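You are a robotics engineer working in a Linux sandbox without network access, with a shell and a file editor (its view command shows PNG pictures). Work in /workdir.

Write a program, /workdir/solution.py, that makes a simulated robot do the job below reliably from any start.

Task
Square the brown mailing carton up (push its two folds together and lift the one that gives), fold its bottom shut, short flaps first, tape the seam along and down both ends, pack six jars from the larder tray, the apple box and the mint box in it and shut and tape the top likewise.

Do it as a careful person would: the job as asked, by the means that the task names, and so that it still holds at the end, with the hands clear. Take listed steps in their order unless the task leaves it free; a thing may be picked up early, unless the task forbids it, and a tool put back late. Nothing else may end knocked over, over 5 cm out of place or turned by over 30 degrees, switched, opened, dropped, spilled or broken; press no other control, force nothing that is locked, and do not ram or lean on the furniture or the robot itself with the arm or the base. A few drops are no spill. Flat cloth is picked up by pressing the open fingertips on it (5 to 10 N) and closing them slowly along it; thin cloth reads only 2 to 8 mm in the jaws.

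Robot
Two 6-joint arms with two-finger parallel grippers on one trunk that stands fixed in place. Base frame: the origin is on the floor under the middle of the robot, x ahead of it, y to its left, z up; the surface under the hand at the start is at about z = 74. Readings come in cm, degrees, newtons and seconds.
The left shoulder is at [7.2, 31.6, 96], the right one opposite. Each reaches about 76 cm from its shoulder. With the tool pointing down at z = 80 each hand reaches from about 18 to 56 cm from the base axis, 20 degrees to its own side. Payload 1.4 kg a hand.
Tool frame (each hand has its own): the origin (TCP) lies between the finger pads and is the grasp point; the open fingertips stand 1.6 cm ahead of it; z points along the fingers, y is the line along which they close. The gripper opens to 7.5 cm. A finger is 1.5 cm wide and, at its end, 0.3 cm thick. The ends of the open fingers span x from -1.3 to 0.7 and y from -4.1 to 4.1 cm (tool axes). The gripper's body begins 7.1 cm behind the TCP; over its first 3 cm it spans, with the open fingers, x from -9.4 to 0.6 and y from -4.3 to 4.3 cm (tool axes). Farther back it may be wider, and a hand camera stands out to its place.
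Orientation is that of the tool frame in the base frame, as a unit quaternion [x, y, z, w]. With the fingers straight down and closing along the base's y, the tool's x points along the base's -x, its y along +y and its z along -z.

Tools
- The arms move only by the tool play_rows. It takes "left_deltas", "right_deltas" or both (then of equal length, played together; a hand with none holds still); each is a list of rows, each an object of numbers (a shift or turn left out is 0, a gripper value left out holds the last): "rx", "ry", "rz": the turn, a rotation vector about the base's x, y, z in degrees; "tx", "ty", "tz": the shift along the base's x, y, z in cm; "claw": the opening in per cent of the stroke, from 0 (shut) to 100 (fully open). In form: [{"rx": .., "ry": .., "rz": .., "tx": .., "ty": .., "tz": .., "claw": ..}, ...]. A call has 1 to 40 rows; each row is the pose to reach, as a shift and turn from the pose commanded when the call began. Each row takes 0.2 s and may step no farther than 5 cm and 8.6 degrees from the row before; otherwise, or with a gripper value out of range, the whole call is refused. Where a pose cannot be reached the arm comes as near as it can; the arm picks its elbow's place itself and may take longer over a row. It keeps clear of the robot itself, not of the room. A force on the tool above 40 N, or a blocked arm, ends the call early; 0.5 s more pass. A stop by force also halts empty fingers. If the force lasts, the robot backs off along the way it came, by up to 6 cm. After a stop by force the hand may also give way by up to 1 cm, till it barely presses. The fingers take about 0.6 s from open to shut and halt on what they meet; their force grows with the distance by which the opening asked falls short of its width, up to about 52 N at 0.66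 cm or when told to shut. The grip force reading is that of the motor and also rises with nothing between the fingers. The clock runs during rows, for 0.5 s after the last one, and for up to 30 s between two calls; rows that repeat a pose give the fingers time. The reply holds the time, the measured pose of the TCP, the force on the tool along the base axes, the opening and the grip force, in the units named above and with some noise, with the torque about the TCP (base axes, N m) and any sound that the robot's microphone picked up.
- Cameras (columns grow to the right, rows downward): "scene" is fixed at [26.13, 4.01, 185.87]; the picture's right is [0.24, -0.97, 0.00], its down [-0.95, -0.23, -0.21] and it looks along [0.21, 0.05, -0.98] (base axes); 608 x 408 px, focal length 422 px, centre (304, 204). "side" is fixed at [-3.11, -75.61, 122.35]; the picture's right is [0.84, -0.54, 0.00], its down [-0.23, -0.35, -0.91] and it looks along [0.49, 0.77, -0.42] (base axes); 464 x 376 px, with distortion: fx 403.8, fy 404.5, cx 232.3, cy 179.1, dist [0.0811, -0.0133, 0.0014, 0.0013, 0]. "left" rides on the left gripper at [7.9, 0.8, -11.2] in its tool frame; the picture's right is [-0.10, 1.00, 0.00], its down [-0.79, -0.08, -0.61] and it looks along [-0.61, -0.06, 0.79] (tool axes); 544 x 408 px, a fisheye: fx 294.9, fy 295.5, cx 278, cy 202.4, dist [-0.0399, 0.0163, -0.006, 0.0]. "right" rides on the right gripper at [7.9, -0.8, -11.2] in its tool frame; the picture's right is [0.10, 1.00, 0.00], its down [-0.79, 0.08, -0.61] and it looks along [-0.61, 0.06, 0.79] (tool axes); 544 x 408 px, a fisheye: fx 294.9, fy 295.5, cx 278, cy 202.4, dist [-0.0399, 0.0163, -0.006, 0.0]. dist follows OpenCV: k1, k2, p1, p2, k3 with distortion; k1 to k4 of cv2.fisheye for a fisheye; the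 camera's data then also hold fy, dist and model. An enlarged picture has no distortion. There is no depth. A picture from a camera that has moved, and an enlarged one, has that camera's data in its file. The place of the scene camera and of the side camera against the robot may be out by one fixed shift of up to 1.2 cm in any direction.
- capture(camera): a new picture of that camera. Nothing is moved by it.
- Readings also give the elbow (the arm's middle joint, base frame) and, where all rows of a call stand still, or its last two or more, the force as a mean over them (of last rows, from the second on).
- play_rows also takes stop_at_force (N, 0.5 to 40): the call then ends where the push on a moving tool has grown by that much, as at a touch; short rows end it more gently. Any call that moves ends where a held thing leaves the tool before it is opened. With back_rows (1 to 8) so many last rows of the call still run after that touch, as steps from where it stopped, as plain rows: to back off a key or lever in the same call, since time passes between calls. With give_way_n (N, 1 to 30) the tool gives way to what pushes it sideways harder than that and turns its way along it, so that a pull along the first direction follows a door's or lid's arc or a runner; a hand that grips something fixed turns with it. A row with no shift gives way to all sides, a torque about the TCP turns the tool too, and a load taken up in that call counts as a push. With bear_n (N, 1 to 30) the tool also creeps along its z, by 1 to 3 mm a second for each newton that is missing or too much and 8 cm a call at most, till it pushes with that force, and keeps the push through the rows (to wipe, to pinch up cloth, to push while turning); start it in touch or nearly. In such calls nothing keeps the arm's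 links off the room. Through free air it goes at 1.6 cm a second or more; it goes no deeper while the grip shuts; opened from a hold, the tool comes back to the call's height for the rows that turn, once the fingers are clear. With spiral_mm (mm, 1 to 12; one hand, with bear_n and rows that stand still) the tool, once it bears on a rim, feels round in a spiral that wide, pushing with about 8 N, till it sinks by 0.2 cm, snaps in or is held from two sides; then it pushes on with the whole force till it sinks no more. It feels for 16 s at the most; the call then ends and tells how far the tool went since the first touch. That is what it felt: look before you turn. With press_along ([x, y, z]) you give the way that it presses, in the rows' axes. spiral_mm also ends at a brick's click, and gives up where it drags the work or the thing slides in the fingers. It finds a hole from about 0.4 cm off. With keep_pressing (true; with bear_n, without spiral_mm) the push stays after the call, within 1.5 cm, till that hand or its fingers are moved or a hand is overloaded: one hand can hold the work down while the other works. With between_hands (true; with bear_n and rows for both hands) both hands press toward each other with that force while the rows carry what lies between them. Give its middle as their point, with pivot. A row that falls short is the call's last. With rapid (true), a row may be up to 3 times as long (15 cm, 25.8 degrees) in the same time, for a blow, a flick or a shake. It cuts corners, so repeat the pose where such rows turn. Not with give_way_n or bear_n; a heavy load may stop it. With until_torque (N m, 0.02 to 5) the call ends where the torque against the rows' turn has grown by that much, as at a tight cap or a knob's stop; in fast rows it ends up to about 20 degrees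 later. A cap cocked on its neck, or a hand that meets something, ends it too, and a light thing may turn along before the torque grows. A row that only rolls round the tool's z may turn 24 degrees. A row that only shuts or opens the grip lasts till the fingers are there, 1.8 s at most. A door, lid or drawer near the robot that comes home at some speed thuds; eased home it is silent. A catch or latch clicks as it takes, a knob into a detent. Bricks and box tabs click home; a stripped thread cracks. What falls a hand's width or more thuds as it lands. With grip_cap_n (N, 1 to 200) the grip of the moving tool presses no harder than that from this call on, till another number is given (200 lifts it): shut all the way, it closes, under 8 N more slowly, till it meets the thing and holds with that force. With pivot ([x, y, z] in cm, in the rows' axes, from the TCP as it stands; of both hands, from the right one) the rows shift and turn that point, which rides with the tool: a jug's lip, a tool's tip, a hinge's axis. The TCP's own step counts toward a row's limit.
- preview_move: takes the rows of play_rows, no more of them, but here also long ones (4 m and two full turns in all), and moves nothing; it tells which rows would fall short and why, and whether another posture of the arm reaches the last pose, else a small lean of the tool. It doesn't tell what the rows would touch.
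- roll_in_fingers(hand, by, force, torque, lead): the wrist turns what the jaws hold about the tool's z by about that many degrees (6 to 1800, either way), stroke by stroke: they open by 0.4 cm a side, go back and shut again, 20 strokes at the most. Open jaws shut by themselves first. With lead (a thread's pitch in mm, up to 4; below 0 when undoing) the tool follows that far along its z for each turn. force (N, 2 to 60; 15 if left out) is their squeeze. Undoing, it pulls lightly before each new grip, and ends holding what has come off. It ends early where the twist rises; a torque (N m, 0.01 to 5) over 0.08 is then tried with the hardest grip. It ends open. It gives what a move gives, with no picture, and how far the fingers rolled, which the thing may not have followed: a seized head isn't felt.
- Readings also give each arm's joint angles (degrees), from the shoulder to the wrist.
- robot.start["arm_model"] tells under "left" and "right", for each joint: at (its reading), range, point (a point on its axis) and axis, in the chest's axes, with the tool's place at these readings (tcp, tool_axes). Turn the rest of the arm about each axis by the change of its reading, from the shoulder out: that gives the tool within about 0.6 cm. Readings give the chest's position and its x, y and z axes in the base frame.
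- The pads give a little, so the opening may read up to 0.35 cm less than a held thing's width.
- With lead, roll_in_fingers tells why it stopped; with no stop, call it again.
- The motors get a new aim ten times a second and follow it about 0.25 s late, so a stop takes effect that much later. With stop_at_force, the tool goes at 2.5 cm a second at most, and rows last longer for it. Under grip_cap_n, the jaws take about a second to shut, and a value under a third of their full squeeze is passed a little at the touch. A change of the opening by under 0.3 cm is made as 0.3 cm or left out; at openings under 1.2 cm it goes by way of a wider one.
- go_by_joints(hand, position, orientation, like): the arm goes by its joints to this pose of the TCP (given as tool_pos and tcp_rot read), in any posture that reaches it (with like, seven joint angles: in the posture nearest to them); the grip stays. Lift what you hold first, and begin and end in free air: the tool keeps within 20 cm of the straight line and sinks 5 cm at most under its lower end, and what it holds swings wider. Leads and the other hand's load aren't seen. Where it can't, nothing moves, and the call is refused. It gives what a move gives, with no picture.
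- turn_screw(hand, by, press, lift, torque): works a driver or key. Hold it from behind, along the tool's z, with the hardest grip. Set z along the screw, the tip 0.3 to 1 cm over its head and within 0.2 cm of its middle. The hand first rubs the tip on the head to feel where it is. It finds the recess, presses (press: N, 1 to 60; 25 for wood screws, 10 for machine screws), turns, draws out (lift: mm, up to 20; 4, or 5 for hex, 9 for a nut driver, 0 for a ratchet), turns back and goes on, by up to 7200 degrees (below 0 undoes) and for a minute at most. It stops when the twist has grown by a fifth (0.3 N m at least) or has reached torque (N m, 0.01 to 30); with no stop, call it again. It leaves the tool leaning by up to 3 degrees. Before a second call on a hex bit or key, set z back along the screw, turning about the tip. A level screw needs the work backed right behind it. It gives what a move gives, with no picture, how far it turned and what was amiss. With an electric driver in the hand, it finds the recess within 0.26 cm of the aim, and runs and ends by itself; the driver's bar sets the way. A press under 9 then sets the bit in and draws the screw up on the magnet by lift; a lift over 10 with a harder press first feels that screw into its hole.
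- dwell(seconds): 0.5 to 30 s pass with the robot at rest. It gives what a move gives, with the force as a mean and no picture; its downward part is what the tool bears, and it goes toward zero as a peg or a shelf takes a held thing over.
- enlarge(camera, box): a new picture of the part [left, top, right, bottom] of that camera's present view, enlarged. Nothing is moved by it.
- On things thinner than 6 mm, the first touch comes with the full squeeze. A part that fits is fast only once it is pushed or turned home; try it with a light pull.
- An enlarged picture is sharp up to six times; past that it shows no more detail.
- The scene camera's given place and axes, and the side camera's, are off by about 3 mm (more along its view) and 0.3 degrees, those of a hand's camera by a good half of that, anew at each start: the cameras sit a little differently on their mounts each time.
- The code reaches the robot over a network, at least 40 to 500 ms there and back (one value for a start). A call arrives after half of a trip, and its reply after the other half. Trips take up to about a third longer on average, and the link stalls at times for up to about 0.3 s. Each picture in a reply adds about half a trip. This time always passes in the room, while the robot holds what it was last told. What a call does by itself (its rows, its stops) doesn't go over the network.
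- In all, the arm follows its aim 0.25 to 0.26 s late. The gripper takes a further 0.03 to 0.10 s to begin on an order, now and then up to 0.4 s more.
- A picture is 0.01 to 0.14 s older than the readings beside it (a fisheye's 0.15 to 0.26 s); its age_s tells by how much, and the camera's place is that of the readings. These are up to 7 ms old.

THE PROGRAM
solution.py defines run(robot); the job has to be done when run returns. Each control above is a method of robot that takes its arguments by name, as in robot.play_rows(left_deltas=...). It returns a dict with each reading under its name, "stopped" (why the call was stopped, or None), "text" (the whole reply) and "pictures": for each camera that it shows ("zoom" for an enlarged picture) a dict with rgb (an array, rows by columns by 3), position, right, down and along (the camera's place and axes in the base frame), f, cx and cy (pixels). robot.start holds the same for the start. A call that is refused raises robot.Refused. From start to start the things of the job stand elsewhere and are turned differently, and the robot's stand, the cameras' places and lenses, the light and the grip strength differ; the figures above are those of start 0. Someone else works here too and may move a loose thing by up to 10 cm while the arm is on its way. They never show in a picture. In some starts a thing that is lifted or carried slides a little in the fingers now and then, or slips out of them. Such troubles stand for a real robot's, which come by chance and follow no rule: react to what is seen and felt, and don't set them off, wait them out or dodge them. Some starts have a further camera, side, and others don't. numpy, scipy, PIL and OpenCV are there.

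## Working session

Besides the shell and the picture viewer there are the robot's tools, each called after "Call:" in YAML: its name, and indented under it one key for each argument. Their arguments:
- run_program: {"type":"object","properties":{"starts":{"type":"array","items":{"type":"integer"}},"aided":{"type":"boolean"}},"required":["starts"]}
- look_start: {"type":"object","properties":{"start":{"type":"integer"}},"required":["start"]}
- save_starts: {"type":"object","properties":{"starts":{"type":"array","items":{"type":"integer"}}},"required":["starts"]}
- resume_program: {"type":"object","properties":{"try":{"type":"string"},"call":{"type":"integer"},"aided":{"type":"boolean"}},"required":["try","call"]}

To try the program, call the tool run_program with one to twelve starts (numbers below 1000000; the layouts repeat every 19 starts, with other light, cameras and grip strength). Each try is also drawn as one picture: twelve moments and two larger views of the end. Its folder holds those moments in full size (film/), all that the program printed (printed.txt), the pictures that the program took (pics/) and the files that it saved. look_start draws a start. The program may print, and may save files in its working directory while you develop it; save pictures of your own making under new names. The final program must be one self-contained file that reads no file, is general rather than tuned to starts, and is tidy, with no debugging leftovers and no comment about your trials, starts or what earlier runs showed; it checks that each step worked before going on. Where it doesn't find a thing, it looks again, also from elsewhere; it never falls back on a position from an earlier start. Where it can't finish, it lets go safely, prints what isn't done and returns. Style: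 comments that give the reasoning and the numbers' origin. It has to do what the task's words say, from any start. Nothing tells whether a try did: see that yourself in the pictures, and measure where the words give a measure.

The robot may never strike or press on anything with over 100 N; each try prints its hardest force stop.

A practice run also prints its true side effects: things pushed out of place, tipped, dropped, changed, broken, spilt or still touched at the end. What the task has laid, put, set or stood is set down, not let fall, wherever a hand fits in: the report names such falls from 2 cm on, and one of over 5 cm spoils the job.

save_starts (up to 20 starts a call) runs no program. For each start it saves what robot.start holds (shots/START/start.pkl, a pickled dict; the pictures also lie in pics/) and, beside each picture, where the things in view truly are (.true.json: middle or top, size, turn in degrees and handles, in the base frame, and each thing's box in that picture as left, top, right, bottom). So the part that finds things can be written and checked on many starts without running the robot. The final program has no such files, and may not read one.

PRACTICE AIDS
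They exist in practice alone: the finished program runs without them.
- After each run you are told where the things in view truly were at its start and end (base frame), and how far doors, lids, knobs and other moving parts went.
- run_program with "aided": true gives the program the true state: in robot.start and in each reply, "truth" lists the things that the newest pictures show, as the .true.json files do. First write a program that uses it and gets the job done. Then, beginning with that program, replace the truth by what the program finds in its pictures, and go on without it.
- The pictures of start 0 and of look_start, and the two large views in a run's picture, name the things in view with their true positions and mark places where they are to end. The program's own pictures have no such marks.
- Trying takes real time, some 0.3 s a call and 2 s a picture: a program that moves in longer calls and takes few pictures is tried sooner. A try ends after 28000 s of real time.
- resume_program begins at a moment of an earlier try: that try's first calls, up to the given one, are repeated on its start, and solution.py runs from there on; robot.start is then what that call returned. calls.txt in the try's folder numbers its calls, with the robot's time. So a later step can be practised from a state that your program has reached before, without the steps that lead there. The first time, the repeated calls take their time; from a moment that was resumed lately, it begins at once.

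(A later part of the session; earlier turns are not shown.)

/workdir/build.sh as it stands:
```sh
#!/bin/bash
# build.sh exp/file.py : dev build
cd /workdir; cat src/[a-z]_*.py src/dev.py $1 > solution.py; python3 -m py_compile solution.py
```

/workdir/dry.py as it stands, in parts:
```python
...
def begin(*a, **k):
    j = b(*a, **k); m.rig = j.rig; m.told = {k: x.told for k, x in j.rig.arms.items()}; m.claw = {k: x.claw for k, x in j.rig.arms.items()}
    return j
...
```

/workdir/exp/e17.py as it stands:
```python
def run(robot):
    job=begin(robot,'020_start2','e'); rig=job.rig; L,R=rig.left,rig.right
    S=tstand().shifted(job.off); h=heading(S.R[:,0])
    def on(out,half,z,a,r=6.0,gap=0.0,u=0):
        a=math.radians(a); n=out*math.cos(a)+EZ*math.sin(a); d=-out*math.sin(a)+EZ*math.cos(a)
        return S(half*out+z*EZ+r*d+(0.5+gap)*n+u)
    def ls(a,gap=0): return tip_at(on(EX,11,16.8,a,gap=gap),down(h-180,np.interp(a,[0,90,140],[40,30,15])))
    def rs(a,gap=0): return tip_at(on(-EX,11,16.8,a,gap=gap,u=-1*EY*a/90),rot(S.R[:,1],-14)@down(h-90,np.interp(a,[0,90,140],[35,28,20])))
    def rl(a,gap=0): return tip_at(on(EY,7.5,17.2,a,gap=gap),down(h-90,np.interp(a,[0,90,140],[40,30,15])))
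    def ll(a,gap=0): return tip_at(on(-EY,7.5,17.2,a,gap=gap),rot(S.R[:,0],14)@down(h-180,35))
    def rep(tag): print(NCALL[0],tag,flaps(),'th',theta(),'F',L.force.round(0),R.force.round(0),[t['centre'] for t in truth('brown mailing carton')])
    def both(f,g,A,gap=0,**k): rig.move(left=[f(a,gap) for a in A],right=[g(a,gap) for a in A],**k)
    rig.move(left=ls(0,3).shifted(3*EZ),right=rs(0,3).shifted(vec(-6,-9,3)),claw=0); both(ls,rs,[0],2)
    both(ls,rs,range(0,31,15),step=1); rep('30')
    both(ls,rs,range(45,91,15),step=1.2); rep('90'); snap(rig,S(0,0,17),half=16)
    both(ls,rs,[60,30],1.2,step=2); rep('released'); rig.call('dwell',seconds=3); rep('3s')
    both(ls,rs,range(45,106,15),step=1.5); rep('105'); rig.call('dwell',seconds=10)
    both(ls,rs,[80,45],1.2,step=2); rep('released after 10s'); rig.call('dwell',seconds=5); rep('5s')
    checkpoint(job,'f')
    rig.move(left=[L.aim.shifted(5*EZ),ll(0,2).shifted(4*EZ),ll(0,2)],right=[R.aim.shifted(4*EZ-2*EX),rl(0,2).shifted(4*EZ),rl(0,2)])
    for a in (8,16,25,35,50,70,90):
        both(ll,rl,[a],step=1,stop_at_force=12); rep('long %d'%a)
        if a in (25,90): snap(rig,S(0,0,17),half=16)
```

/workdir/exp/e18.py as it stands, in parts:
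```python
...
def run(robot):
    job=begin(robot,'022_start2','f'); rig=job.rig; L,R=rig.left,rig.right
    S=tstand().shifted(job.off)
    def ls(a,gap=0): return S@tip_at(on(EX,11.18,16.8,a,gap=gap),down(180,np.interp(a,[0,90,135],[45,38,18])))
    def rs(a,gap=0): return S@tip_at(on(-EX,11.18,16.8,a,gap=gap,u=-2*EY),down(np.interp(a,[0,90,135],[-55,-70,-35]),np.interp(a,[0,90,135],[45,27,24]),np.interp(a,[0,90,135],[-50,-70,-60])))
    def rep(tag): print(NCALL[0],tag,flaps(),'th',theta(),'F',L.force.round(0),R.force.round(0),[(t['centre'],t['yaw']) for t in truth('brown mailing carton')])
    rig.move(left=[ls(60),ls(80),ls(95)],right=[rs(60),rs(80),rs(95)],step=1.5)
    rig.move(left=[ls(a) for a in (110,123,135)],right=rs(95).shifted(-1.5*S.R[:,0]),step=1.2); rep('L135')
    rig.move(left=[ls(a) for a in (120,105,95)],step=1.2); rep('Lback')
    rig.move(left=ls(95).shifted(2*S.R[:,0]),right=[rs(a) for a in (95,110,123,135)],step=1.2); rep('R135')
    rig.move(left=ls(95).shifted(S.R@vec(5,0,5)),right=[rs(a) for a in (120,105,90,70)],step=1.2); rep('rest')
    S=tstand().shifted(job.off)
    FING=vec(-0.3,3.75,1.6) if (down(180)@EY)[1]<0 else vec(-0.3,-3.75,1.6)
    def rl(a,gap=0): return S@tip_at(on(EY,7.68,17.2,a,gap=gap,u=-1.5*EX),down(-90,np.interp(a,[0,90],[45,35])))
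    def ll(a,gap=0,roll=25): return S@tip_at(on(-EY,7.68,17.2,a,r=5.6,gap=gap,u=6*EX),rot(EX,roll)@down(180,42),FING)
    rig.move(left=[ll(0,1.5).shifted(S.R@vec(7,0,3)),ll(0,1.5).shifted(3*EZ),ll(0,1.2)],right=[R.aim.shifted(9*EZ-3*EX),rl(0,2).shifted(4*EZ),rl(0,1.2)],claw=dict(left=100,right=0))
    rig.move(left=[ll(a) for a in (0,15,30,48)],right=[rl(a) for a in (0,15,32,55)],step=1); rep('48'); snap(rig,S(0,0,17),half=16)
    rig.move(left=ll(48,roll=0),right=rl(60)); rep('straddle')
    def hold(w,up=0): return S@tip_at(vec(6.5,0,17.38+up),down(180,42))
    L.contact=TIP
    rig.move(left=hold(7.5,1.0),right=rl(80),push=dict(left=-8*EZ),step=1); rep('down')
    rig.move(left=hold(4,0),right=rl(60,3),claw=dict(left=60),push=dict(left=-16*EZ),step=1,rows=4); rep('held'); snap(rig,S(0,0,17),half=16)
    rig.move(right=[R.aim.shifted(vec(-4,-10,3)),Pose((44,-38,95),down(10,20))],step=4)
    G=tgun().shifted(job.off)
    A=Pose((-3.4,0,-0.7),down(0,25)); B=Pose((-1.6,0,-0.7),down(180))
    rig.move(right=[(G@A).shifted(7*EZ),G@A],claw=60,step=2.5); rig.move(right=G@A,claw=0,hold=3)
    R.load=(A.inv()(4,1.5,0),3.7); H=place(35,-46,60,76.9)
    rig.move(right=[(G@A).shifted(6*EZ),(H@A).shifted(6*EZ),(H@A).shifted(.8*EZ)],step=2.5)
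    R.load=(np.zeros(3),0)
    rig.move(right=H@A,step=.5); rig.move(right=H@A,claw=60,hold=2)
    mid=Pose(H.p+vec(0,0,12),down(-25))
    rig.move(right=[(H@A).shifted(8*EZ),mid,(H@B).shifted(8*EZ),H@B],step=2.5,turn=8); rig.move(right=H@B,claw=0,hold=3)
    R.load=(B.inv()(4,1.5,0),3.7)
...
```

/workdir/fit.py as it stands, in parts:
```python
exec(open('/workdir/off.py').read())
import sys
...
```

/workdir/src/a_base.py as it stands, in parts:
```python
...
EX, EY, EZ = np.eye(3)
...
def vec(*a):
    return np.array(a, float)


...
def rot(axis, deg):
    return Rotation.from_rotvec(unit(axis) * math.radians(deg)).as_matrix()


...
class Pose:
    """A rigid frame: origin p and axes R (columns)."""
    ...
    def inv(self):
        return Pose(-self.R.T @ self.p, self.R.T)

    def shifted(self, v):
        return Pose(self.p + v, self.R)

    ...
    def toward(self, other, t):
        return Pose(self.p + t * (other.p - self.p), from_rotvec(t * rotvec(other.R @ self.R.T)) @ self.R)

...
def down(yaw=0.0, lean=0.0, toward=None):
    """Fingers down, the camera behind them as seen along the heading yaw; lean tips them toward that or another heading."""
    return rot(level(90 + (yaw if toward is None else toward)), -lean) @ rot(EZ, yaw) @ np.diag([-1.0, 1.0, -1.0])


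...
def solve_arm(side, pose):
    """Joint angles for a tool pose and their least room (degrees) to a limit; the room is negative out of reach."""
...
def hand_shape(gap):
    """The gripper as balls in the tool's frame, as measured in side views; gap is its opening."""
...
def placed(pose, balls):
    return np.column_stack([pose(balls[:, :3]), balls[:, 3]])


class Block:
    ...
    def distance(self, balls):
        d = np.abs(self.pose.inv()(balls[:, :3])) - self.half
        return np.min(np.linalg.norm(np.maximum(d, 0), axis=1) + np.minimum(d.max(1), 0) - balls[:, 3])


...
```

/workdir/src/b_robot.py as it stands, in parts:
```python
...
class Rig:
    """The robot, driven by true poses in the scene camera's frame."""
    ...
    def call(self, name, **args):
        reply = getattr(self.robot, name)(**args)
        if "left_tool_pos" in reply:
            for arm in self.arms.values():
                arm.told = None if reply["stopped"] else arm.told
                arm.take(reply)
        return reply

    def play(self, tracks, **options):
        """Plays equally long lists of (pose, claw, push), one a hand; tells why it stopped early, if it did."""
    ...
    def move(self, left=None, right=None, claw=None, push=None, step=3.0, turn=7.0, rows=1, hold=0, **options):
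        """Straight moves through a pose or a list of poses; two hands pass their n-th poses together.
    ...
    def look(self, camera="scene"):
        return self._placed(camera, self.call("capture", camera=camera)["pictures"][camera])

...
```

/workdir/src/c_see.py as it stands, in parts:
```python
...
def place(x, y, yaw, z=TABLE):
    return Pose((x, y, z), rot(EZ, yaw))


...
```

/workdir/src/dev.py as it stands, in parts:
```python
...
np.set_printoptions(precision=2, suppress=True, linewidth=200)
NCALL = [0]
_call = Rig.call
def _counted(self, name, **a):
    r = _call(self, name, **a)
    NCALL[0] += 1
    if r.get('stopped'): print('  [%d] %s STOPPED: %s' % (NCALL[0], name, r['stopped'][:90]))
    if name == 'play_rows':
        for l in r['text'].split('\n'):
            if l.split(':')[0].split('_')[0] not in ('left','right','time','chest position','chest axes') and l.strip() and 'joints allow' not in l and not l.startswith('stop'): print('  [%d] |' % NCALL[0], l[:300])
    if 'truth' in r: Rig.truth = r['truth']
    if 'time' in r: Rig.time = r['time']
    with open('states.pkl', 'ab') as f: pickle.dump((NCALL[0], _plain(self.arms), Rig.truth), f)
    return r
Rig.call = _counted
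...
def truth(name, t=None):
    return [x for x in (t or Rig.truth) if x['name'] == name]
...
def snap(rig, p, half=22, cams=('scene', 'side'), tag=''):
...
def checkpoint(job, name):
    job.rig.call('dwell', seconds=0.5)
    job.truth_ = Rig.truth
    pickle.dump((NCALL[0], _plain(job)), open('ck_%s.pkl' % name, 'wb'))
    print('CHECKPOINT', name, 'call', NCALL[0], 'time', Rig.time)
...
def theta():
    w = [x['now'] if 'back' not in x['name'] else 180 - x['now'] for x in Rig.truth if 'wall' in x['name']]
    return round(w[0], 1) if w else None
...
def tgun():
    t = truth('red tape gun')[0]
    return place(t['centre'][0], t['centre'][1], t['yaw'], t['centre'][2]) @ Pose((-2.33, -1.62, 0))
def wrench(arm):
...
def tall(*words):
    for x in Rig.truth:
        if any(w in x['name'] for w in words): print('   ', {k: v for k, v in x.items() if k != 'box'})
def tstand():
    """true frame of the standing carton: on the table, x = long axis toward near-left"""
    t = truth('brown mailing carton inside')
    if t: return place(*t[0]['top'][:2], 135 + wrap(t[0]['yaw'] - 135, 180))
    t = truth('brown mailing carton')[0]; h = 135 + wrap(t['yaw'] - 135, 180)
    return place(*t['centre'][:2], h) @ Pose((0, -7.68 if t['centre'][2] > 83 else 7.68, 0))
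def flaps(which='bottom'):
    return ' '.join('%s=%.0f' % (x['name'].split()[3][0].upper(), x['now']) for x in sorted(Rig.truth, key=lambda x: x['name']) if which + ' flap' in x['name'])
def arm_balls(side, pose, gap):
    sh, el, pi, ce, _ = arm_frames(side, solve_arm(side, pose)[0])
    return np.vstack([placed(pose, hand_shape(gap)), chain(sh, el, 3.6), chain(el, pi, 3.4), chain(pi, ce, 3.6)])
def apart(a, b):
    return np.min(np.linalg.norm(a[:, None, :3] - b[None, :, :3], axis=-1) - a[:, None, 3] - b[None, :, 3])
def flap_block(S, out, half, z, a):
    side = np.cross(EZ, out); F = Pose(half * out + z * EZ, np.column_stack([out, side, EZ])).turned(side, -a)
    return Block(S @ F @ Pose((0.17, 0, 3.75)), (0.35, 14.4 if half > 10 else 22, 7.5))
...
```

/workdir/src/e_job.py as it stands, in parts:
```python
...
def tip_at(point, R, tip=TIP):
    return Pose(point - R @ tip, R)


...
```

View /workdir/v.png

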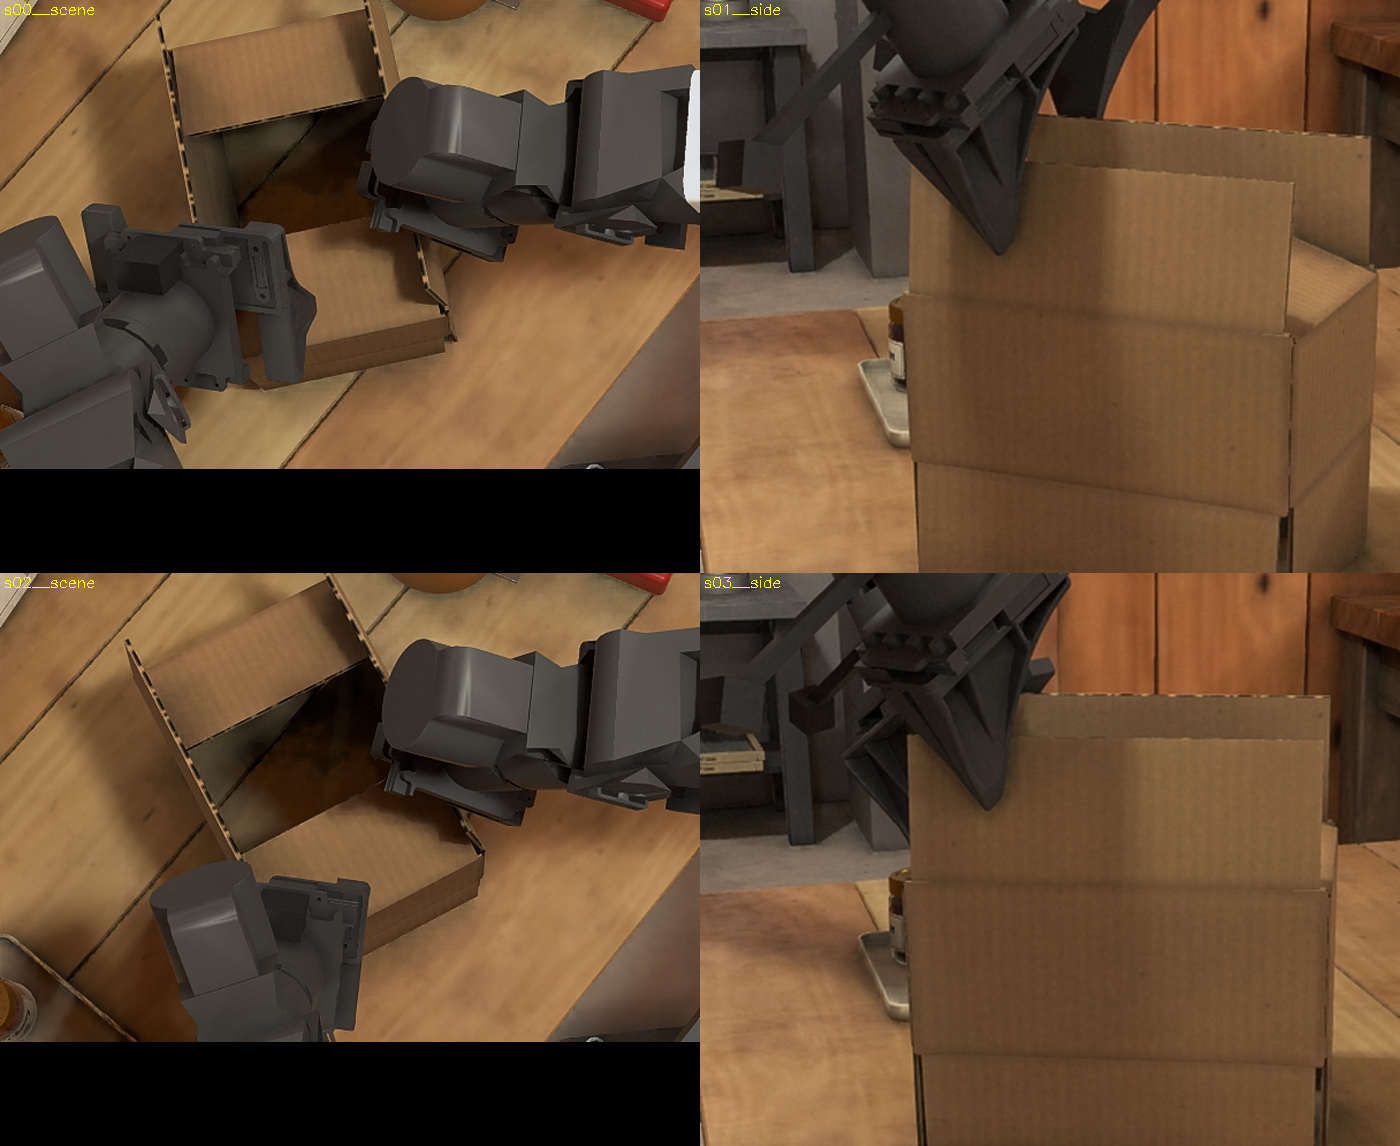

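```bash
cd /workdir
ls shots/2 shots/2/pics; python3 - <<'E'
import json,glob
for f in glob.glob('/workdir/shots/2/pics/*scene.true.json'):
    t=json.load(open(f)); print(f,type(t)); 
    for x in (t if isinstance(t,list) else t['things']): print({k:v for k,v in x.items() if k!='box'})
E
cat dry.py
```

```text
shots/2:
pics
start.pkl

shots/2/pics:
000_left.json
000_left.png
000_left.true.json
000_right.json
000_right.png
000_right.true.json
000_scene.json
000_scene.png
000_scene.true.json
000_side.json
000_side.png
000_side.true.json
/workdir/shots/2/pics/000_scene.true.json <class 'dict'>
{'name': 'brown mailing carton', 'centre': [42.4, 0.3, 74.2], 'size': [22.0, 9.6, 0.4], 'yaw': -110.0, 'tilt': 0, 'foot_top_z': [74.0, 74.3]}
{'name': 'jar', 'centre': [57.4, 30.7, 77.7], 'size': [5.0, 5.0, 6.6], 'yaw': -90.0, 'tilt': 0, 'foot_top_z': [74.4, 81.0]}
{'name': 'brown mailing carton inside', 'top': [38.4, 1.7, 81.8], 'size': [20.8, 13.8], 'yaw': -110.0}
{'name': 'jar', 'centre': [57.4, 22.3, 77.7], 'size': [5.0, 5.0, 6.6], 'yaw': -81.0, 'tilt': 0, 'foot_top_z': [74.4, 81.0]}
{'name': 'jar', 'centre': [49.5, 30.7, 77.7], 'size': [5.0, 5.0, 6.6], 'yaw': -81.0, 'tilt': 0, 'foot_top_z': [74.4, 81.0]}
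{'name': 'jar', 'centre': [49.5, 22.3, 77.7], 'size': [5.0, 5.0, 6.6], 'yaw': -99.0, 'tilt': 0, 'foot_top_z': [74.4, 81.0]}
{'name': 'jar', 'centre': [41.6, 30.7, 77.7], 'size': [5.0, 5.0, 6.6], 'yaw': -99.0, 'tilt': 0, 'foot_top_z': [74.4, 81.0]}
{'name': 'jar', 'centre': [41.6, 22.3, 77.7], 'size': [5.0, 5.0, 6.6], 'yaw': -90.0, 'tilt': 0, 'foot_top_z': [74.4, 81.0]}
{'name': 'apple box', 'centre': [43.8, -51.8, 77.6], 'size': [5.6, 3.4, 7.2], 'yaw': -102.0, 'tilt': 0, 'foot_top_z': [74.0, 81.2]}
{'name': 'mint box', 'centre': [56.1, -49.3, 77.6], 'size': [5.6, 3.4, 7.2], 'yaw': -58.0, 'tilt': 0, 'foot_top_z': [74.0, 81.2]}
{'name': 'brown mailing carton back bottom flap', 'centre': [29.1, -10.8, 75.1], 'handles': [[25.0, -13.1, 75.1]], 'moves': 'turns', 'axis': [-0.35, -0.94, 0.0], 'pivot': [32.6, -12.1, 75.1], 'now': 0.0, 'shut_open': [90.0, 0.0]}
{'name': 'brown mailing carton back wall', 'centre': [37.1, -13.8, 75.1], 'moves': 'turns', 'axis': [-0.94, 0.35, 0.0], 'pivot': [33.3, -24.1, 74.9], 'now': 178.0, 'shut_open': [90.0, 0.0]}
{'name': 'brown mailing carton right bottom flap', 'centre': [28.2, -14.2, 74.4], 'handles': [[26.2, -10.9, 74.4]], 'moves': 'turns', 'axis': [0.35, 0.94, -0.03], 'pivot': [31.8, -15.5, 74.4], 'now': -0.0, 'shut_open': [90.0, 0.0]}
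{'name': 'brown mailing carton right wall', 'centre': [35.9, -17.1, 74.4], 'moves': 'turns', 'axis': [-0.94, 0.35, 0.0], 'pivot': [38.5, -10.0, 74.3], 'now': 2.0, 'shut_open': [90.0, 0.0]}
{'name': 'brown mailing carton back top flap', 'centre': [45.2, -16.8, 75.1], 'handles': [[48.0, -17.8, 75.1]], 'moves': 'turns', 'axis': [0.35, 0.94, 0.0], 'pivot': [41.7, -15.5, 75.1], 'now': 0.0, 'shut_open': [90.0, 0.0]}
{'name': 'brown mailing carton right top flap', 'centre': [43.6, -19.9, 74.4], 'handles': [[46.4, -21.0, 74.4]], 'moves': 'turns', 'axis': [-0.35, -0.94, 0.03], 'pivot': [40.1, -18.6, 74.4], 'now': -0.0, 'shut_open': [90.0, 0.0]}
"""dry run of solution.py on a kinematic mock (resume experiments only): crashes and LIMIT warnings."""
import runpy, pickle, os, sys, json, numpy as np, re, glob
from scipy.spatial.transform import Rotation
os.environ['DRY']='1'; os.makedirs('/tmp/dry', exist_ok=True)
G = runpy.run_path('/workdir/solution.py'); G = G['run'].__globals__
S = pickle.load(open('/workdir/shots/2/start.pkl', 'rb'))
T = json.load(open('/workdir/shots/2/pics/000_scene.true.json'))['things']
GUN = dict(name='red tape gun', centre=[53.1,-31.4,76.9], yaw=15.0, tilt=0)
class Mock:
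    class Refused(Exception): pass
    start = dict(S, truth=T)
    def __init__(s): s.t = 0; s.told = None
    def reply(s):
        r = dict(stopped=None, text='', time=s.t, truth=(G['Rig'].truth or T) + ([] if G['truth']('red tape gun') else [GUN]), pictures={})
        for k, a in s.rig.arms.items():
            p = s.told[k]; q = G['solve_arm'](k, p)[0]
            r.update({k+'_joint angles': np.insert(q, 2, 0), k+'_tool_pos': p.p, k+'_tcp_rot': Rotation.from_matrix(p.R).as_quat(), k+'_ft_force': [0,0,7], k+'_moment': [0,0,0], k+'_finger_gap': s.claw[k]*.075, k+'_finger_force': 0})
        return r
    def play_rows(s, **a):
        for k in ('left', 'right'):
            rows = a.get(k+'_deltas')
            if not rows: continue
            p0 = last = s.told[k]; assert len(rows) <= 40
            for r in rows:
                p = G['Pose'](p0.p + [r['tx'], r['ty'], r['tz']], G['from_rotvec']([r['rx'], r['ry'], r['rz']]) @ p0.R)
                d, an = last.gap(p); assert d <= 5 and an <= 8.6, (d, an); last = p
            s.told[k] = last; s.claw[k] = r['claw']; n = len(rows)
        s.t += 0.2*n + 0.7
        return s.reply()
    def dwell(s, seconds): s.t += seconds; return s.reply()
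    def capture(s, camera): return dict(pictures={camera: S['pictures'][camera]}, stopped=None)
    def enlarge(s, camera, box): return dict(pictures={'zoom': S['pictures'][camera]}, stopped=None)
m = Mock(); b = G['begin']
def begin(*a, **k):
    j = b(*a, **k); m.rig = j.rig; m.told = {k: x.told for k, x in j.rig.arms.items()}; m.claw = {k: x.claw for k, x in j.rig.arms.items()}
    return j
G['begin'] = begin
os.chdir('/tmp/dry')
import io, contextlib
buf = io.StringIO()
try:
    with contextlib.redirect_stdout(buf): G['run'](m)
finally:
    L = [l for l in buf.getvalue().split('\n') if 'LIMIT' in l or len(sys.argv) > 1]
    print('\n'.join(L[:25 if len(sys.argv) == 1 else 200])); print('dry time %.0f' % m.t)
```

```bash
cd /workdir && python3 - <<'E'
import json,glob
for f in glob.glob('/workdir/shots/2/pics/*.true.json'):
    for x in json.load(open(f))['things']:
        if 'gun' in x['name']: print(f,x)
s=open('src/dev.py').read()
s=s.replace("    if 'truth' in r: Rig.truth = r['truth']\n","    if 'truth' in r:\n        Rig.truth = r['truth']\n        for x in Rig.truth: LAST[x['name']] = x\n")
s=s.replace("NCALL = [0]\n","NCALL = [0]; LAST = {}\n")
s=s.replace("    t = truth('red tape gun')[0]\n","    t = LAST.get('red tape gun') or dict(centre=[53.1,-31.4,76.9], yaw=15.0)\n")
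open('src/dev.py','w').write(s)
s=open('exp/e18.py').read()
s=s.replace("step=1.2); rep('L135')","step=1.2); rig.call('dwell',seconds=7); rep('L135')").replace("step=1.2); rep('R135')","step=1.2); rig.call('dwell',seconds=7); rep('R135')")
s=s.replace("right=[rs(a) for a in (120,105,90,70)],step=1.2); rep('rest')","right=[rs(a) for a in (120,105,90,80)],step=1.2); rep('rest'); checkpoint(job,'f2')")
s=s.replace("    G=tgun().shifted(job.off)\n","    rig.look(); G=tgun().shifted(job.off); print('gun',LAST.get('red tape gun'))\n")
open('exp/e19.py','w').write(s)
E
grep -h "gun" runs/017_start2/printed.txt | head -3; ./build.sh exp/e19.py && python3 dry.py
```

```text
    {'name': 'red tape gun', 'centre': [53.1, -31.4, 76.9], 'size': [30.7, 12.5, 5.8], 'yaw': 15.0, 'tilt': 0, 'foot_top_z': [74.0, 79.8], 'handles': [[44.5, -35.5, 76.9]]}
    {'name': 'red tape gun', 'centre': [52.0, -31.4, 83.8], 'size': [30.7, 12.5, 5.8], 'yaw': 15.0, 'tilt': 3, 'foot_top_z': [80.2, 87.5], 'handles': [[43.4, -35.5, 84.3]]}
[40] T : C [42.4, 0.3, 74.2] yaw -110 tilt 0; backT=0; backW=178; red tape gun [52.0, -31.4, 83.8] yaw 15 tilt 3; rightB=-0; rightT=-0; rightW=2

dry time 64
```

Call:
resume_program:
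  try: "022_start2"
  call: 106
  aided: true

```text
start 2: the program ran to its end; ended at 292 s after 31 calls; force stops 0; side effects: pc gun is still touched; pc carton back bottom is still touched; picture: runs/024_start2/film.png
truly, at the start (base frame, cm): brown mailing carton middle [42.4, 0.3, 74.2], turned -110.0 degrees; jar middle [57.4, 30.7, 77.7], turned -90.0 degrees; brown mailing carton inside top [38.4, 1.7, 81.8], turned -110.0 degrees; jar middle [57.4, 22.3, 77.7], turned -81.0 degrees; jar middle [49.5, 30.7, 77.7], turned -81.0 degrees; jar middle [49.5, 22.3, 77.7], turned -99.0 degrees; jar middle [41.6, 30.7, 77.7], turned -99.0 degrees; jar middle [41.6, 22.3, 77.7], turned -90.0 degrees; apple box middle [43.8, -51.8, 77.6], turned -102.0 degrees; mint box middle [56.1, -49.3, 77.6], turned -58.0 degrees; brown mailing carton back bottom flap middle [29.1, -10.8, 75.1], turned to 0.0 degrees (shut 90.0, open 0.0); brown mailing carton back wall middle [37.1, -13.8, 75.1], turned to 178.0 degrees (shut 90.0, open 0.0); brown mailing carton right bottom flap middle [28.2, -14.2, 74.4], turned to -0.0 degrees (shut 90.0, open 0.0); brown mailing carton right wall middle [35.9, -17.1, 74.4], turned to 2.0 degrees (shut 90.0, open 0.0); brown mailing carton back top flap middle [45.2, -16.8, 75.1], turned to 0.0 degrees (shut 90.0, open 0.0); brown mailing carton right top flap middle [43.6, -19.9, 74.4], turned to -0.0 degrees (shut 90.0, open 0.0)
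truly, at the end (base frame, cm): brown mailing carton middle [45.5, -13.9, 86.4], turned -18.0 degrees; jar middle [57.4, 30.7, 77.7], turned -90.0 degrees; brown mailing carton inside top [47.9, -6.6, 90.6], turned -18.0 degrees; jar middle [57.4, 22.3, 77.7], turned -81.0 degrees; jar middle [49.5, 30.7, 77.7], turned -81.0 degrees; jar middle [49.5, 22.3, 77.7], turned -99.0 degrees; jar middle [41.6, 30.7, 77.7], turned -99.0 degrees; jar middle [41.6, 22.3, 77.7], turned -90.0 degrees; apple box middle [43.8, -51.8, 77.6], turned -102.0 degrees; mint box middle [56.1, -49.3, 77.6], turned -58.0 degrees; red tape gun middle [56.5, -29.1, 102.3], turned 113.0 degrees; brown mailing carton left wall middle [37.5, -3.1, 86.4], turned to 88.7 degrees (shut 90.0, open 0.0); brown mailing carton left bottom flap middle [41.0, -4.4, 91.6], turned to 78.2 degrees (shut 90.0, open 0.0); brown mailing carton back wall middle [50.6, 0.6, 86.4], turned to 91.3 degrees (shut 90.0, open 0.0); brown mailing carton left top flap middle [37.5, -3.1, 78.2], turned to -0.0 degrees (shut 90.0, open 0.0); brown mailing carton back bottom flap middle [50.6, 0.4, 95.0], turned to 3.2 degrees (shut 90.0, open 0.0)
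truly, parts that move: brown mailing carton back bottom flap turns from 90 (shut) to 0 (open) degrees: 0 at the start, -0.9 to 14.1 on the way, 3.2 at the end; brown mailing carton back wall turns from 90 (shut) to 0 (open) degrees: 178 at the start, 89.8 to 178 on the way, 91.3 at the end; brown mailing carton right bottom flap turns from 90 (shut) to 0 (open) degrees: -0 at the start, -0 to 134.7 on the way, 80.6 at the end; brown mailing carton right wall turns from 90 (shut) to 0 (open) degrees: 2 at the start, 2 to 87.4 on the way, 87.4 at the end; brown mailing carton back top flap turns from 90 (shut) to 0 (open) degrees: 0 at the start, -0.3 to 0 on the way, -0.3 at the end; brown mailing carton right top flap turns from 90 (shut) to 0 (open) degrees: -0 at the start, -0 to -0 on the way, -0 at the end; brown mailing carton left bottom flap turns from 90 (shut) to 0 (open) degrees: 59.9 at the start, 59.9 to 130.9 on the way, 78.2 at the end; brown mailing carton front bottom flap turns from 90 (shut) to 0 (open) degrees: -0.3 at the start, -0.3 to 15.7 on the way, 8.9 at the end
109 L135 B=-1 L=131 R=97 th 87.4 F [ 0. -1.  2.] [-2.  1.  2.] [([37.8, -7.6, 86.4], -47.0)]
110 Lback B=-1 F=-0 L=96 R=97 th 87.4 F [ 2. -3.  1.] [-2.  0.  2.] [([37.8, -7.6, 86.4], -47.0)]
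112 R135 F=-0 L=95 R=135 th 87.4 F [ 1. -1.  1.] [-2.  1.  2.] [([37.5, -7.2, 86.4], -46.0)]
113 rest B=-1 F=-0 L=78 R=81 th 87.4 F [ 0. -1. -1.] [3. 2. 1.] [([37.0, -7.8, 86.4], -63.0)]
CHECKPOINT f2 call 114 time 243.1
116 48 B=14 F=11 L=78 R=81 th 89.5 F [7. 4. 7.] [-7. -6.  1.] [([44.0, -11.7, 86.4], -36.0)]
[118] T : C [44.0, -11.7, 86.4] yaw -36 tilt 90; backB=14; backW=90; frontB=11; leftB=78; leftW=90; rightB=81
119 straddle B=14 F=12 L=78 R=81 th 89.6 F [4. 6. 2.] [-7. -8.  3.] [([44.7, -11.2, 86.4], -32.0)]
120 down B=8 F=16 L=79 R=81 th 90.2 F [6. 6. 6.] [-5. -9.  4.] [([46.5, -10.7, 86.4], -28.0)]
121 held B=7 F=9 L=78 th 89.2 F [ 2.  6. 21.] [-0. -3. -1.] [([46.4, -11.9, 86.8], -21.0)]
[123] T : C [46.4, -11.9, 86.7] yaw -21 tilt 91; backB=7; backW=91; frontB=9; leftB=78; leftT=0; leftW=89
gun None
134 gun B=3 L=78 th 88.7 F [0. 1. 4.] [-3.  1. -5.] [([45.5, -13.9, 86.4], -18.0)]
    {'name': 'red tape gun', 'centre': [56.5, -29.1, 102.3], 'size': [30.7, 12.5, 5.8], 'yaw': 113.0, 'tilt': 91, 'foot_top_z': [85.8, 118.8], 'handles': [[56.7, -29.9, 111.8]]}
[136] T : C [45.5, -13.9, 86.4] yaw -18 tilt 90; backB=3; backW=91; leftB=78; leftT=-0; leftW=89; red tape gun [56.5, -29.1, 102.3] yaw 113 tilt 91
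CHECKPOINT g call 137 time 291.8
```

```bash
cd /workdir
cat off.py | head -30; cat src/e_job.py
cat > k.py <<'E'
exec(open('/workdir/off.py').read())
def on(out,half,z,a,r=6.0,gap=0.0,u=0):
    a=math.radians(a); n=out*math.cos(a)+EZ*math.sin(a); d=-out*math.sin(a)+EZ*math.cos(a)
    return half*out+z*EZ+r*d+(0.3+gap)*n+u
def blocks(S,h,N,F,A,B):
    return dict(N=flap_block(S,EX,11.18,h-.4,N),F=flap_block(S,-EX,11.18,h-.4,F),A=flap_block(S,EY,7.68,h,A),B=flap_block(S,-EY,7.68,h,B))
def rep(tag,S,h,ang,l,gl,r,gr):
    b=blocks(S,h,*ang); o=tag.ljust(8)
    for s,p,g in (('left',l,gl),('right',r,gr)):
        balls=placed(p,hand_shape(g)); q,room=solve_arm(s,p)
        o+=' | %s room %3.0f '%(s[0],room)+' '.join('%s%5.1f'%(k,v.distance(balls)) for k,v in b.items())
    print(o,'| apart %.1f'%apart(arm_balls('left',l,gl),arm_balls('right',r,gr)))
for S,h in ((place(43.4,-3.3,132),17.2),(place(44,5,132),10.4)):
    def ls(a,roll=25,g=7.5,gap=0): return S@tip_at(on(EX,11.18,h-.4,a,r=5.5,gap=gap,u=4.8*EY),rot(EX,roll)@down(180,np.interp(a,[0,90],[42,32])),vec(-.3,g/2+.15,1.6))
    def rs(a,gap=0): return S@tip_at(on(-EX,11.18,h-.4,a,r=5.8,gap=gap,u=-1.5*EY*a/90),down(np.interp(a,[0,90],[-50,-60]),np.interp(a,[0,90],[42,27])))
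    def ra(a,gap=0): return S@tip_at(on(EY,7.68,h,a,gap=gap,u=-3*EX),down(-80,np.interp(a,[0,90],[45,35])))
    def lb(a,gap=0): return S@tip_at(on(-EY,7.68,h,a,gap=gap,u=4*EX),rot(EX,np.interp(a,[0,90],[28,10]))@down(180,35))
    for a in (0,30,60,92): rep('short%d'%a,S,h,(a,a,0,0),ls(a),7.5,rs(a),0)
    for roll,g in ((30,5.7),(36,4),(42,2.0)):
        A=roll-math.degrees(math.asin((g-.35-2.7*math.cos(math.radians(roll)))/7.6))
        rep('pinch%d'%A,S,h,(92,92,A,0),ls(92,roll,g),g,rs(92),0)
    rep('take',S,h,(88,88,46,0),ls(92,42,2),2,ra(46),0)
    for b in (0,30,60,90): rep('B%d'%b,S,h,(90,90,90,b),lb(b),0,ra(90),0)
E
python3 k.py
```

```text
import glob,pickle
for f in sorted(glob.glob('/workdir/src/[a-z]_*.py'))+['/workdir/src/dev.py']: exec(open(f).read())
np.set_printoptions(precision=2, suppress=True, linewidth=200)
def mkview(d):
    v=View.__new__(View); v.__dict__.update(d); v.pose=Pose(*d['pose']); return v
def save(name, v):
    cv2.imwrite(name, cv2.cvtColor(v.rgb if isinstance(v, View) else v, cv2.COLOR_RGB2BGR))
def loadpic(path):
    import json
    d=json.load(open(path+'.json')); d['rgb']=cv2.cvtColor(cv2.imread(path+'.png'),cv2.COLOR_BGR2RGB); return View(d)
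def ortho(v,z,x0,x1,y0,y1,res):
    X,Y=np.meshgrid(np.arange(x1,x0,-res),np.arange(y1,y0,-res),indexing='ij')
    P=np.stack([X,Y,np.full_like(X,z)],-1)
    px=v.pixel(P).astype(np.float32)
    ok=(((P-v.pose.p)@v.pose.R)[...,2]>1)&(px[...,0]>=0)&(px[...,1]>=0)&(px[...,0]<v.rgb.shape[1]-1)&(px[...,1]<v.rgb.shape[0]-1)
    return cv2.remap(v.rgb,px[...,0],px[...,1],cv2.INTER_LINEAR)*ok[...,None].astype(np.uint8),ok
def mkbench(d):
    b=BenchMap.__new__(BenchMap); b.__dict__.update(d); b.pose=Pose(*d['pose']); b.points=grid(Pose((0,0,TABLE)),b.XS,b.YS,b.RES); return b
def benches():
    import json
    for f in sorted(glob.glob('/workdir/runs/005*/data.pkl'))+sorted(glob.glob('/workdir/runs/004*/data.pkl')):
        s=int(f.split('start')[1].split('/')[0]); D=pickle.load(open(f,'rb'))
        b=mkbench(D['map']) if 'map' in D else BenchMap([mkview(t) for t in D['tiles']])
        yield s,b,json.load(open(f'/workdir/shots/{s%19}/pics/000_scene.true.json'))['things']


# ----------------------------------------------------------------- the job


def tip_at(point, R, tip=TIP):
    return Pose(point - R @ tip, R)


PARK = {s: Pose((14, 56 * hand_sign(s), 98), down(60 * hand_sign(s))) for s in SIDES}


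class Job:
    def __init__(self, robot):
        self.rig = Rig(robot)

    def survey(self):
        rig = self.rig
        rig.move(**PARK, step=4.5, turn=8.2)
        bench = map_bench(rig)
        flat, _ = find_flat_carton(bench)
        inside = np.abs(flat.inv()(bench.points))
        bare = bench.seen & ((inside[..., 0] > FLAT_WIDE / 2 + 3) | (inside[..., 1] > FLAT_LONG / 2 + 3))
        print(calibrate(rig, bench, bare), rig.scene_drop, [a.model.numbers for a in rig.arms.values()])
        self.flat, _ = find_flat_carton(bench)
        self.bench = bench
short0   | l room  56 N -0.2 F 21.6 A  2.8 B  8.2 | r room  23 N 20.9 F -0.3 A  3.5 B  7.3 | apart 17.0
short30  | l room  60 N -0.1 F 15.2 A  2.6 B  7.8 | r room  28 N 14.7 F -0.2 A  3.5 B  6.4 | apart 10.2
short60  | l room  58 N -0.1 F 10.8 A  1.8 B  6.9 | r room  32 N 10.5 F -0.3 A  2.5 B  4.8 | apart 4.9
short92  | l room  59 N -0.1 F  9.0 A -0.5 B  5.8 | r room  34 N  8.6 F -0.1 A  0.3 B  1.7 | apart 2.7
pinch6   | l room  57 N -0.1 F  8.9 A -0.3 B  4.8 | r room  34 N  8.6 F -0.1 A  1.1 B  1.7 | apart 2.5
pinch24  | l room  50 N -0.1 F  8.8 A -0.7 B  3.7 | r room  34 N  8.6 F -0.1 A  0.6 B  1.7 | apart 2.5
pinch44  | l room  44 N -0.2 F  8.3 A -0.6 B  2.3 | r room  34 N  8.6 F -0.1 A -0.3 B  1.7 | apart 2.5
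take     | l room  44 N -0.3 F  7.9 A -0.6 B  2.3 | r room  58 N  7.6 F  3.7 A -0.1 B 10.6 | apart 3.9
B0       | l room  33 N  5.6 F  9.8 A  9.4 B -0.2 | r room  59 N  6.5 F  0.4 A -0.0 B  6.3 | apart 8.5
B30      | l room  41 N  4.9 F  9.3 A  6.7 B -0.2 | r room  59 N  6.5 F  0.4 A -0.0 B  3.8 | apart 5.4
B60      | l room  50 N  2.8 F  8.3 A  3.6 B -0.1 | r room  59 N  6.5 F  0.4 A -0.0 B  2.1 | apart 2.3
B90      | l room  58 N -0.1 F  7.5 A  1.6 B -0.1 | r room  59 N  6.5 F  0.4 A -0.0 B  1.7 | apart -0.3
short0   | l room  39 N -0.2 F 21.6 A  2.8 B  8.2 | r room  42 N 20.9 F -0.3 A  3.5 B  7.3 | apart 17.0
short30  | l room  47 N -0.1 F 15.2 A  2.6 B  7.8 | r room  43 N 14.7 F -0.2 A  3.5 B  6.4 | apart 10.2
short60  | l room  52 N -0.1 F 10.8 A  1.8 B  6.9 | r room  42 N 10.5 F -0.3 A  2.5 B  4.8 | apart 4.9
short92  | l room  55 N -0.1 F  9.0 A -0.5 B  5.8 | r room  38 N  8.6 F -0.1 A  0.3 B  1.7 | apart 2.7
pinch6   | l room  52 N -0.1 F  8.9 A -0.3 B  4.8 | r room  38 N  8.6 F -0.1 A  1.1 B  1.7 | apart 2.5
pinch24  | l room  45 N -0.1 F  8.8 A -0.7 B  3.7 | r room  38 N  8.6 F -0.1 A  0.6 B  1.7 | apart 2.5
pinch44  | l room  39 N -0.2 F  8.3 A -0.6 B  2.3 | r room  38 N  8.6 F -0.1 A -0.3 B  1.7 | apart 2.5
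take     | l room  39 N -0.3 F  7.9 A -0.6 B  2.3 | r room  71 N  7.6 F  3.7 A -0.1 B 10.6 | apart 3.9
B0       | l room  39 N  5.6 F  9.8 A  9.4 B -0.2 | r room  70 N  6.5 F  0.4 A -0.0 B  6.3 | apart 8.5
B30      | l room  50 N  4.9 F  9.3 A  6.7 B -0.2 | r room  70 N  6.5 F  0.4 A -0.0 B  3.8 | apart 5.4
B60      | l room  59 N  2.8 F  8.3 A  3.6 B -0.1 | r room  70 N  6.5 F  0.4 A -0.0 B  2.1 | apart 2.3
B90      | l room  62 N -0.1 F  7.5 A  1.6 B -0.1 | r room  70 N  6.5 F  0.4 A -0.0 B  1.7 | apart -0.3
```

```bash
cd /workdir && sed -i 's/def ls(a,roll=25/def ls(a,roll=17/; s/down(np.interp(a,\[0,90\],\[-50,-60\]),np.interp(a,\[0,90\],\[42,27\]))/down(-40,np.interp(a,[0,90],[42,28]),np.interp(a,[0,90],[-45,-30]))/; s/u=-3\*EX),down(-80,/u=-4.5*EX),down(-70,/; s/u=4\*EX),rot/u=5*EX),rot/' k.py && python3 k.py | head -12
```

```text
short0   | l room  57 N -0.2 F 21.9 A  2.8 B  9.5 | r room  16 N 20.6 F -0.3 A  3.6 B  7.4 | apart 16.8
short30  | l room  60 N -0.1 F 15.5 A  2.6 B  8.8 | r room  13 N 14.8 F -0.1 A  3.7 B  6.4 | apart 10.2
short60  | l room  58 N -0.1 F 10.9 A  1.1 B  8.2 | r room  11 N 10.5 F -0.2 A  3.8 B  4.6 | apart 5.1
short92  | l room  58 N -0.1 F  9.0 A -0.3 B  7.4 | r room  11 N  8.7 F -0.1 A  3.2 B  1.3 | apart 3.1
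pinch6   | l room  57 N -0.1 F  8.9 A -0.3 B  4.8 | r room  11 N  8.7 F -0.1 A  3.2 B  1.3 | apart 2.4
pinch24  | l room  50 N -0.1 F  8.8 A -0.7 B  3.7 | r room  11 N  8.7 F -0.1 A  1.3 B  1.3 | apart 2.5
pinch44  | l room  44 N -0.2 F  8.3 A -0.6 B  2.3 | r room  11 N  8.7 F -0.1 A  0.0 B  1.3 | apart 2.4
take     | l room  44 N -0.3 F  7.9 A -0.6 B  2.3 | r room  52 N  9.0 F  3.7 A -0.1 B 10.6 | apart 5.0
B0       | l room  34 N  5.6 F 10.5 A  9.4 B -0.2 | r room  53 N  7.9 F -0.1 A -0.0 B  6.0 | apart 10.0
B30      | l room  42 N  4.9 F 10.2 A  6.7 B -0.2 | r room  53 N  7.9 F -0.1 A -0.0 B  3.7 | apart 7.1
B60      | l room  50 N  2.8 F  9.2 A  3.6 B -0.1 | r room  53 N  7.9 F -0.1 A -0.0 B  2.0 | apart 3.9
B90      | l room  59 N -0.1 F  8.5 A  1.6 B -0.1 | r room  53 N  7.9 F -0.1 A -0.0 B  1.7 | apart 1.9
```

```bash
cd /workdir && cat > exp/e20.py <<'E'
def on(out,half,z,a,r=6.0,gap=0.0,u=0):
    a=math.radians(a); n=out*math.cos(a)+EZ*math.sin(a); d=-out*math.sin(a)+EZ*math.cos(a)
    return half*out+z*EZ+r*d+(0.3+gap)*n+u
def run(robot):
    job=begin(robot,'020_start2','e'); rig=job.rig; L,R=rig.left,rig.right
    S=tstand().shifted(job.off); h=17.2
    def ls(a,roll=17,g=7.5,gap=0): return S@tip_at(on(EX,11.18,h-.4,a,r=5.5,gap=gap,u=4.8*EY),rot(EX,roll)@down(180,np.interp(a,[0,90],[42,32])),vec(-.3,g/2+.15,1.6))
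    def rs(a,gap=0): return S@tip_at(on(-EX,11.18,h-.4,a,r=5.8,gap=gap,u=-2*EY*a/90),down(-50,np.interp(a,[0,90],[42,30]),-45))
    def ra(a,gap=0): return S@tip_at(on(EY,7.68,h,a,gap=gap,u=-4.5*EX),down(-70,np.interp(a,[0,90],[45,35])))
    def lb(a,gap=0): return S@tip_at(on(-EY,7.68,h,a,gap=gap,u=5*EX),rot(EX,np.interp(a,[0,90],[28,10]))@down(180,35))
    def rep(tag): print(NCALL[0],tag,flaps(),'th',theta(),'F',L.force.round(0),R.force.round(0),[(t['centre'],t['yaw']) for t in truth('brown mailing carton')])
    rig.move(left=[ls(0,gap=4).shifted(2*EZ),ls(0,gap=1.5)],right=[rs(0,3).shifted(vec(-6,-9,3)),rs(0,1.5)],claw=dict(left=100,right=0)); rep('ready')
    A=range(0,91,15); rig.move(left=[ls(a+2) for a in A],right=[rs(a+2) for a in A],step=.8); rep('shorts'); snap(rig,S(0,0,17),half=16)
    tr=[(ls(92,17+25*t,7.5-5.5*t),(7.5-5.5*t)/.075,np.zeros(3)) for t in np.linspace(0,1,13)[1:]]
    rig.play(dict(left=tr+tr[-1:])); rep('pinch'); snap(rig,S(0,0,17),half=16)
    rig.move(right=[R.aim.shifted(S.R@vec(-2,0,7)),ra(42,3.5),ra(42,0.5),ra(48)],step=2); rep('take')
    rig.move(left=L.aim.shifted(-9*L.aim.R[:,2]+2*S.R[:,0]),step=2); rep('out')
    rig.move(right=[ra(a) for a in (60,75,90)],step=1); rig.move(right=ra(90),push=-10*EZ,rows=2); rep('A')
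    rig.move(left=[lb(0,2).shifted(4*EZ+3*S.R[:,0]),lb(0,1.2)],claw=0)
    rig.move(left=[lb(a) for a in range(0,91,15)],step=1); rig.move(left=lb(90),push=-5*EZ,rows=2); rep('B'); snap(rig,S(0,0,17),half=16)
    rig.call('dwell',seconds=3)
    rig.move(left=[lb(a) for a in (90,70,50)]+[lb(40,2)],right=[ra(a) for a in (90,70,50)]+[ra(40,2)],push=0,step=1.2); rep('released')
    rig.move(left=L.aim.shifted(S.R@vec(12,0,3)),right=[R.aim.shifted(vec(-4,-10,1)),Pose((44,-38,95),down(10,20))],step=4)
    snap(rig,S(0,0,17),half=16)
    G=tgun().shifted(job.off)
    A=Pose((-3.4,0,-0.7),down(0,25)); B=Pose((-1.6,0,-0.7),down(180))
    rig.move(right=[(G@A).shifted(7*EZ),G@A],claw=60,step=2.5); rig.move(right=G@A,claw=0,hold=3)
    R.load=(A.inv()(4,1.5,0),3.7); H=place(35,-46,60,76.9)
    rig.move(right=[(G@A).shifted(6*EZ),(H@A).shifted(6*EZ),(H@A).shifted(.8*EZ)],step=2.5)
    R.load=(np.zeros(3),0)
    rig.move(right=H@A,step=.5); rig.move(right=H@A,claw=60,hold=2)
    mid=Pose(H.p+vec(0,0,12),down(-25))
    rig.move(right=[(H@A).shifted(8*EZ),mid,(H@B).shifted(8*EZ),H@B],step=2.5,turn=8); rig.move(right=H@B,claw=0,hold=3)
    R.load=(B.inv()(4,1.5,0),3.7)
    rig.move(right=(H@B).shifted(14*EZ),step=2.5)
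    C=S.shifted(17.38*EZ)
    def gun(u,z,psi):
        gx=-EZ*math.cos(math.radians(psi))-EX*math.sin(math.radians(psi)); gy=-EX*math.cos(math.radians(psi))+EZ*math.sin(math.radians(psi))
        return C@Pose((u,0,z),np.column_stack([gx,gy,np.cross(gx,gy)]))@Pose((-16.45,3.4,0))@B
    rig.move(right=[Pose((42,-40,102),(H@B).toward(gun(-17,0,-15),.3).R),gun(-19,-2,-15)]); rep('gun'); tall('gun')
    checkpoint(job,'g')
    def hold(up=0): return S@tip_at(vec(6.5,0,17.38+up),down(180,42))
    rig.move(left=[hold(8).shifted(3*S.R[:,0]),hold(6)],claw=100); rig.move(left=hold(1.5),step=.8)
    rig.move(left=hold(0),claw=60,push=-16*EZ,step=.4,rows=4); rep('held')
    snap(rig,S(0,0,17),half=22)
    checkpoint(job,'h')
E
./build.sh exp/e20.py && python3 dry.py
```

```text
dry time 66
```

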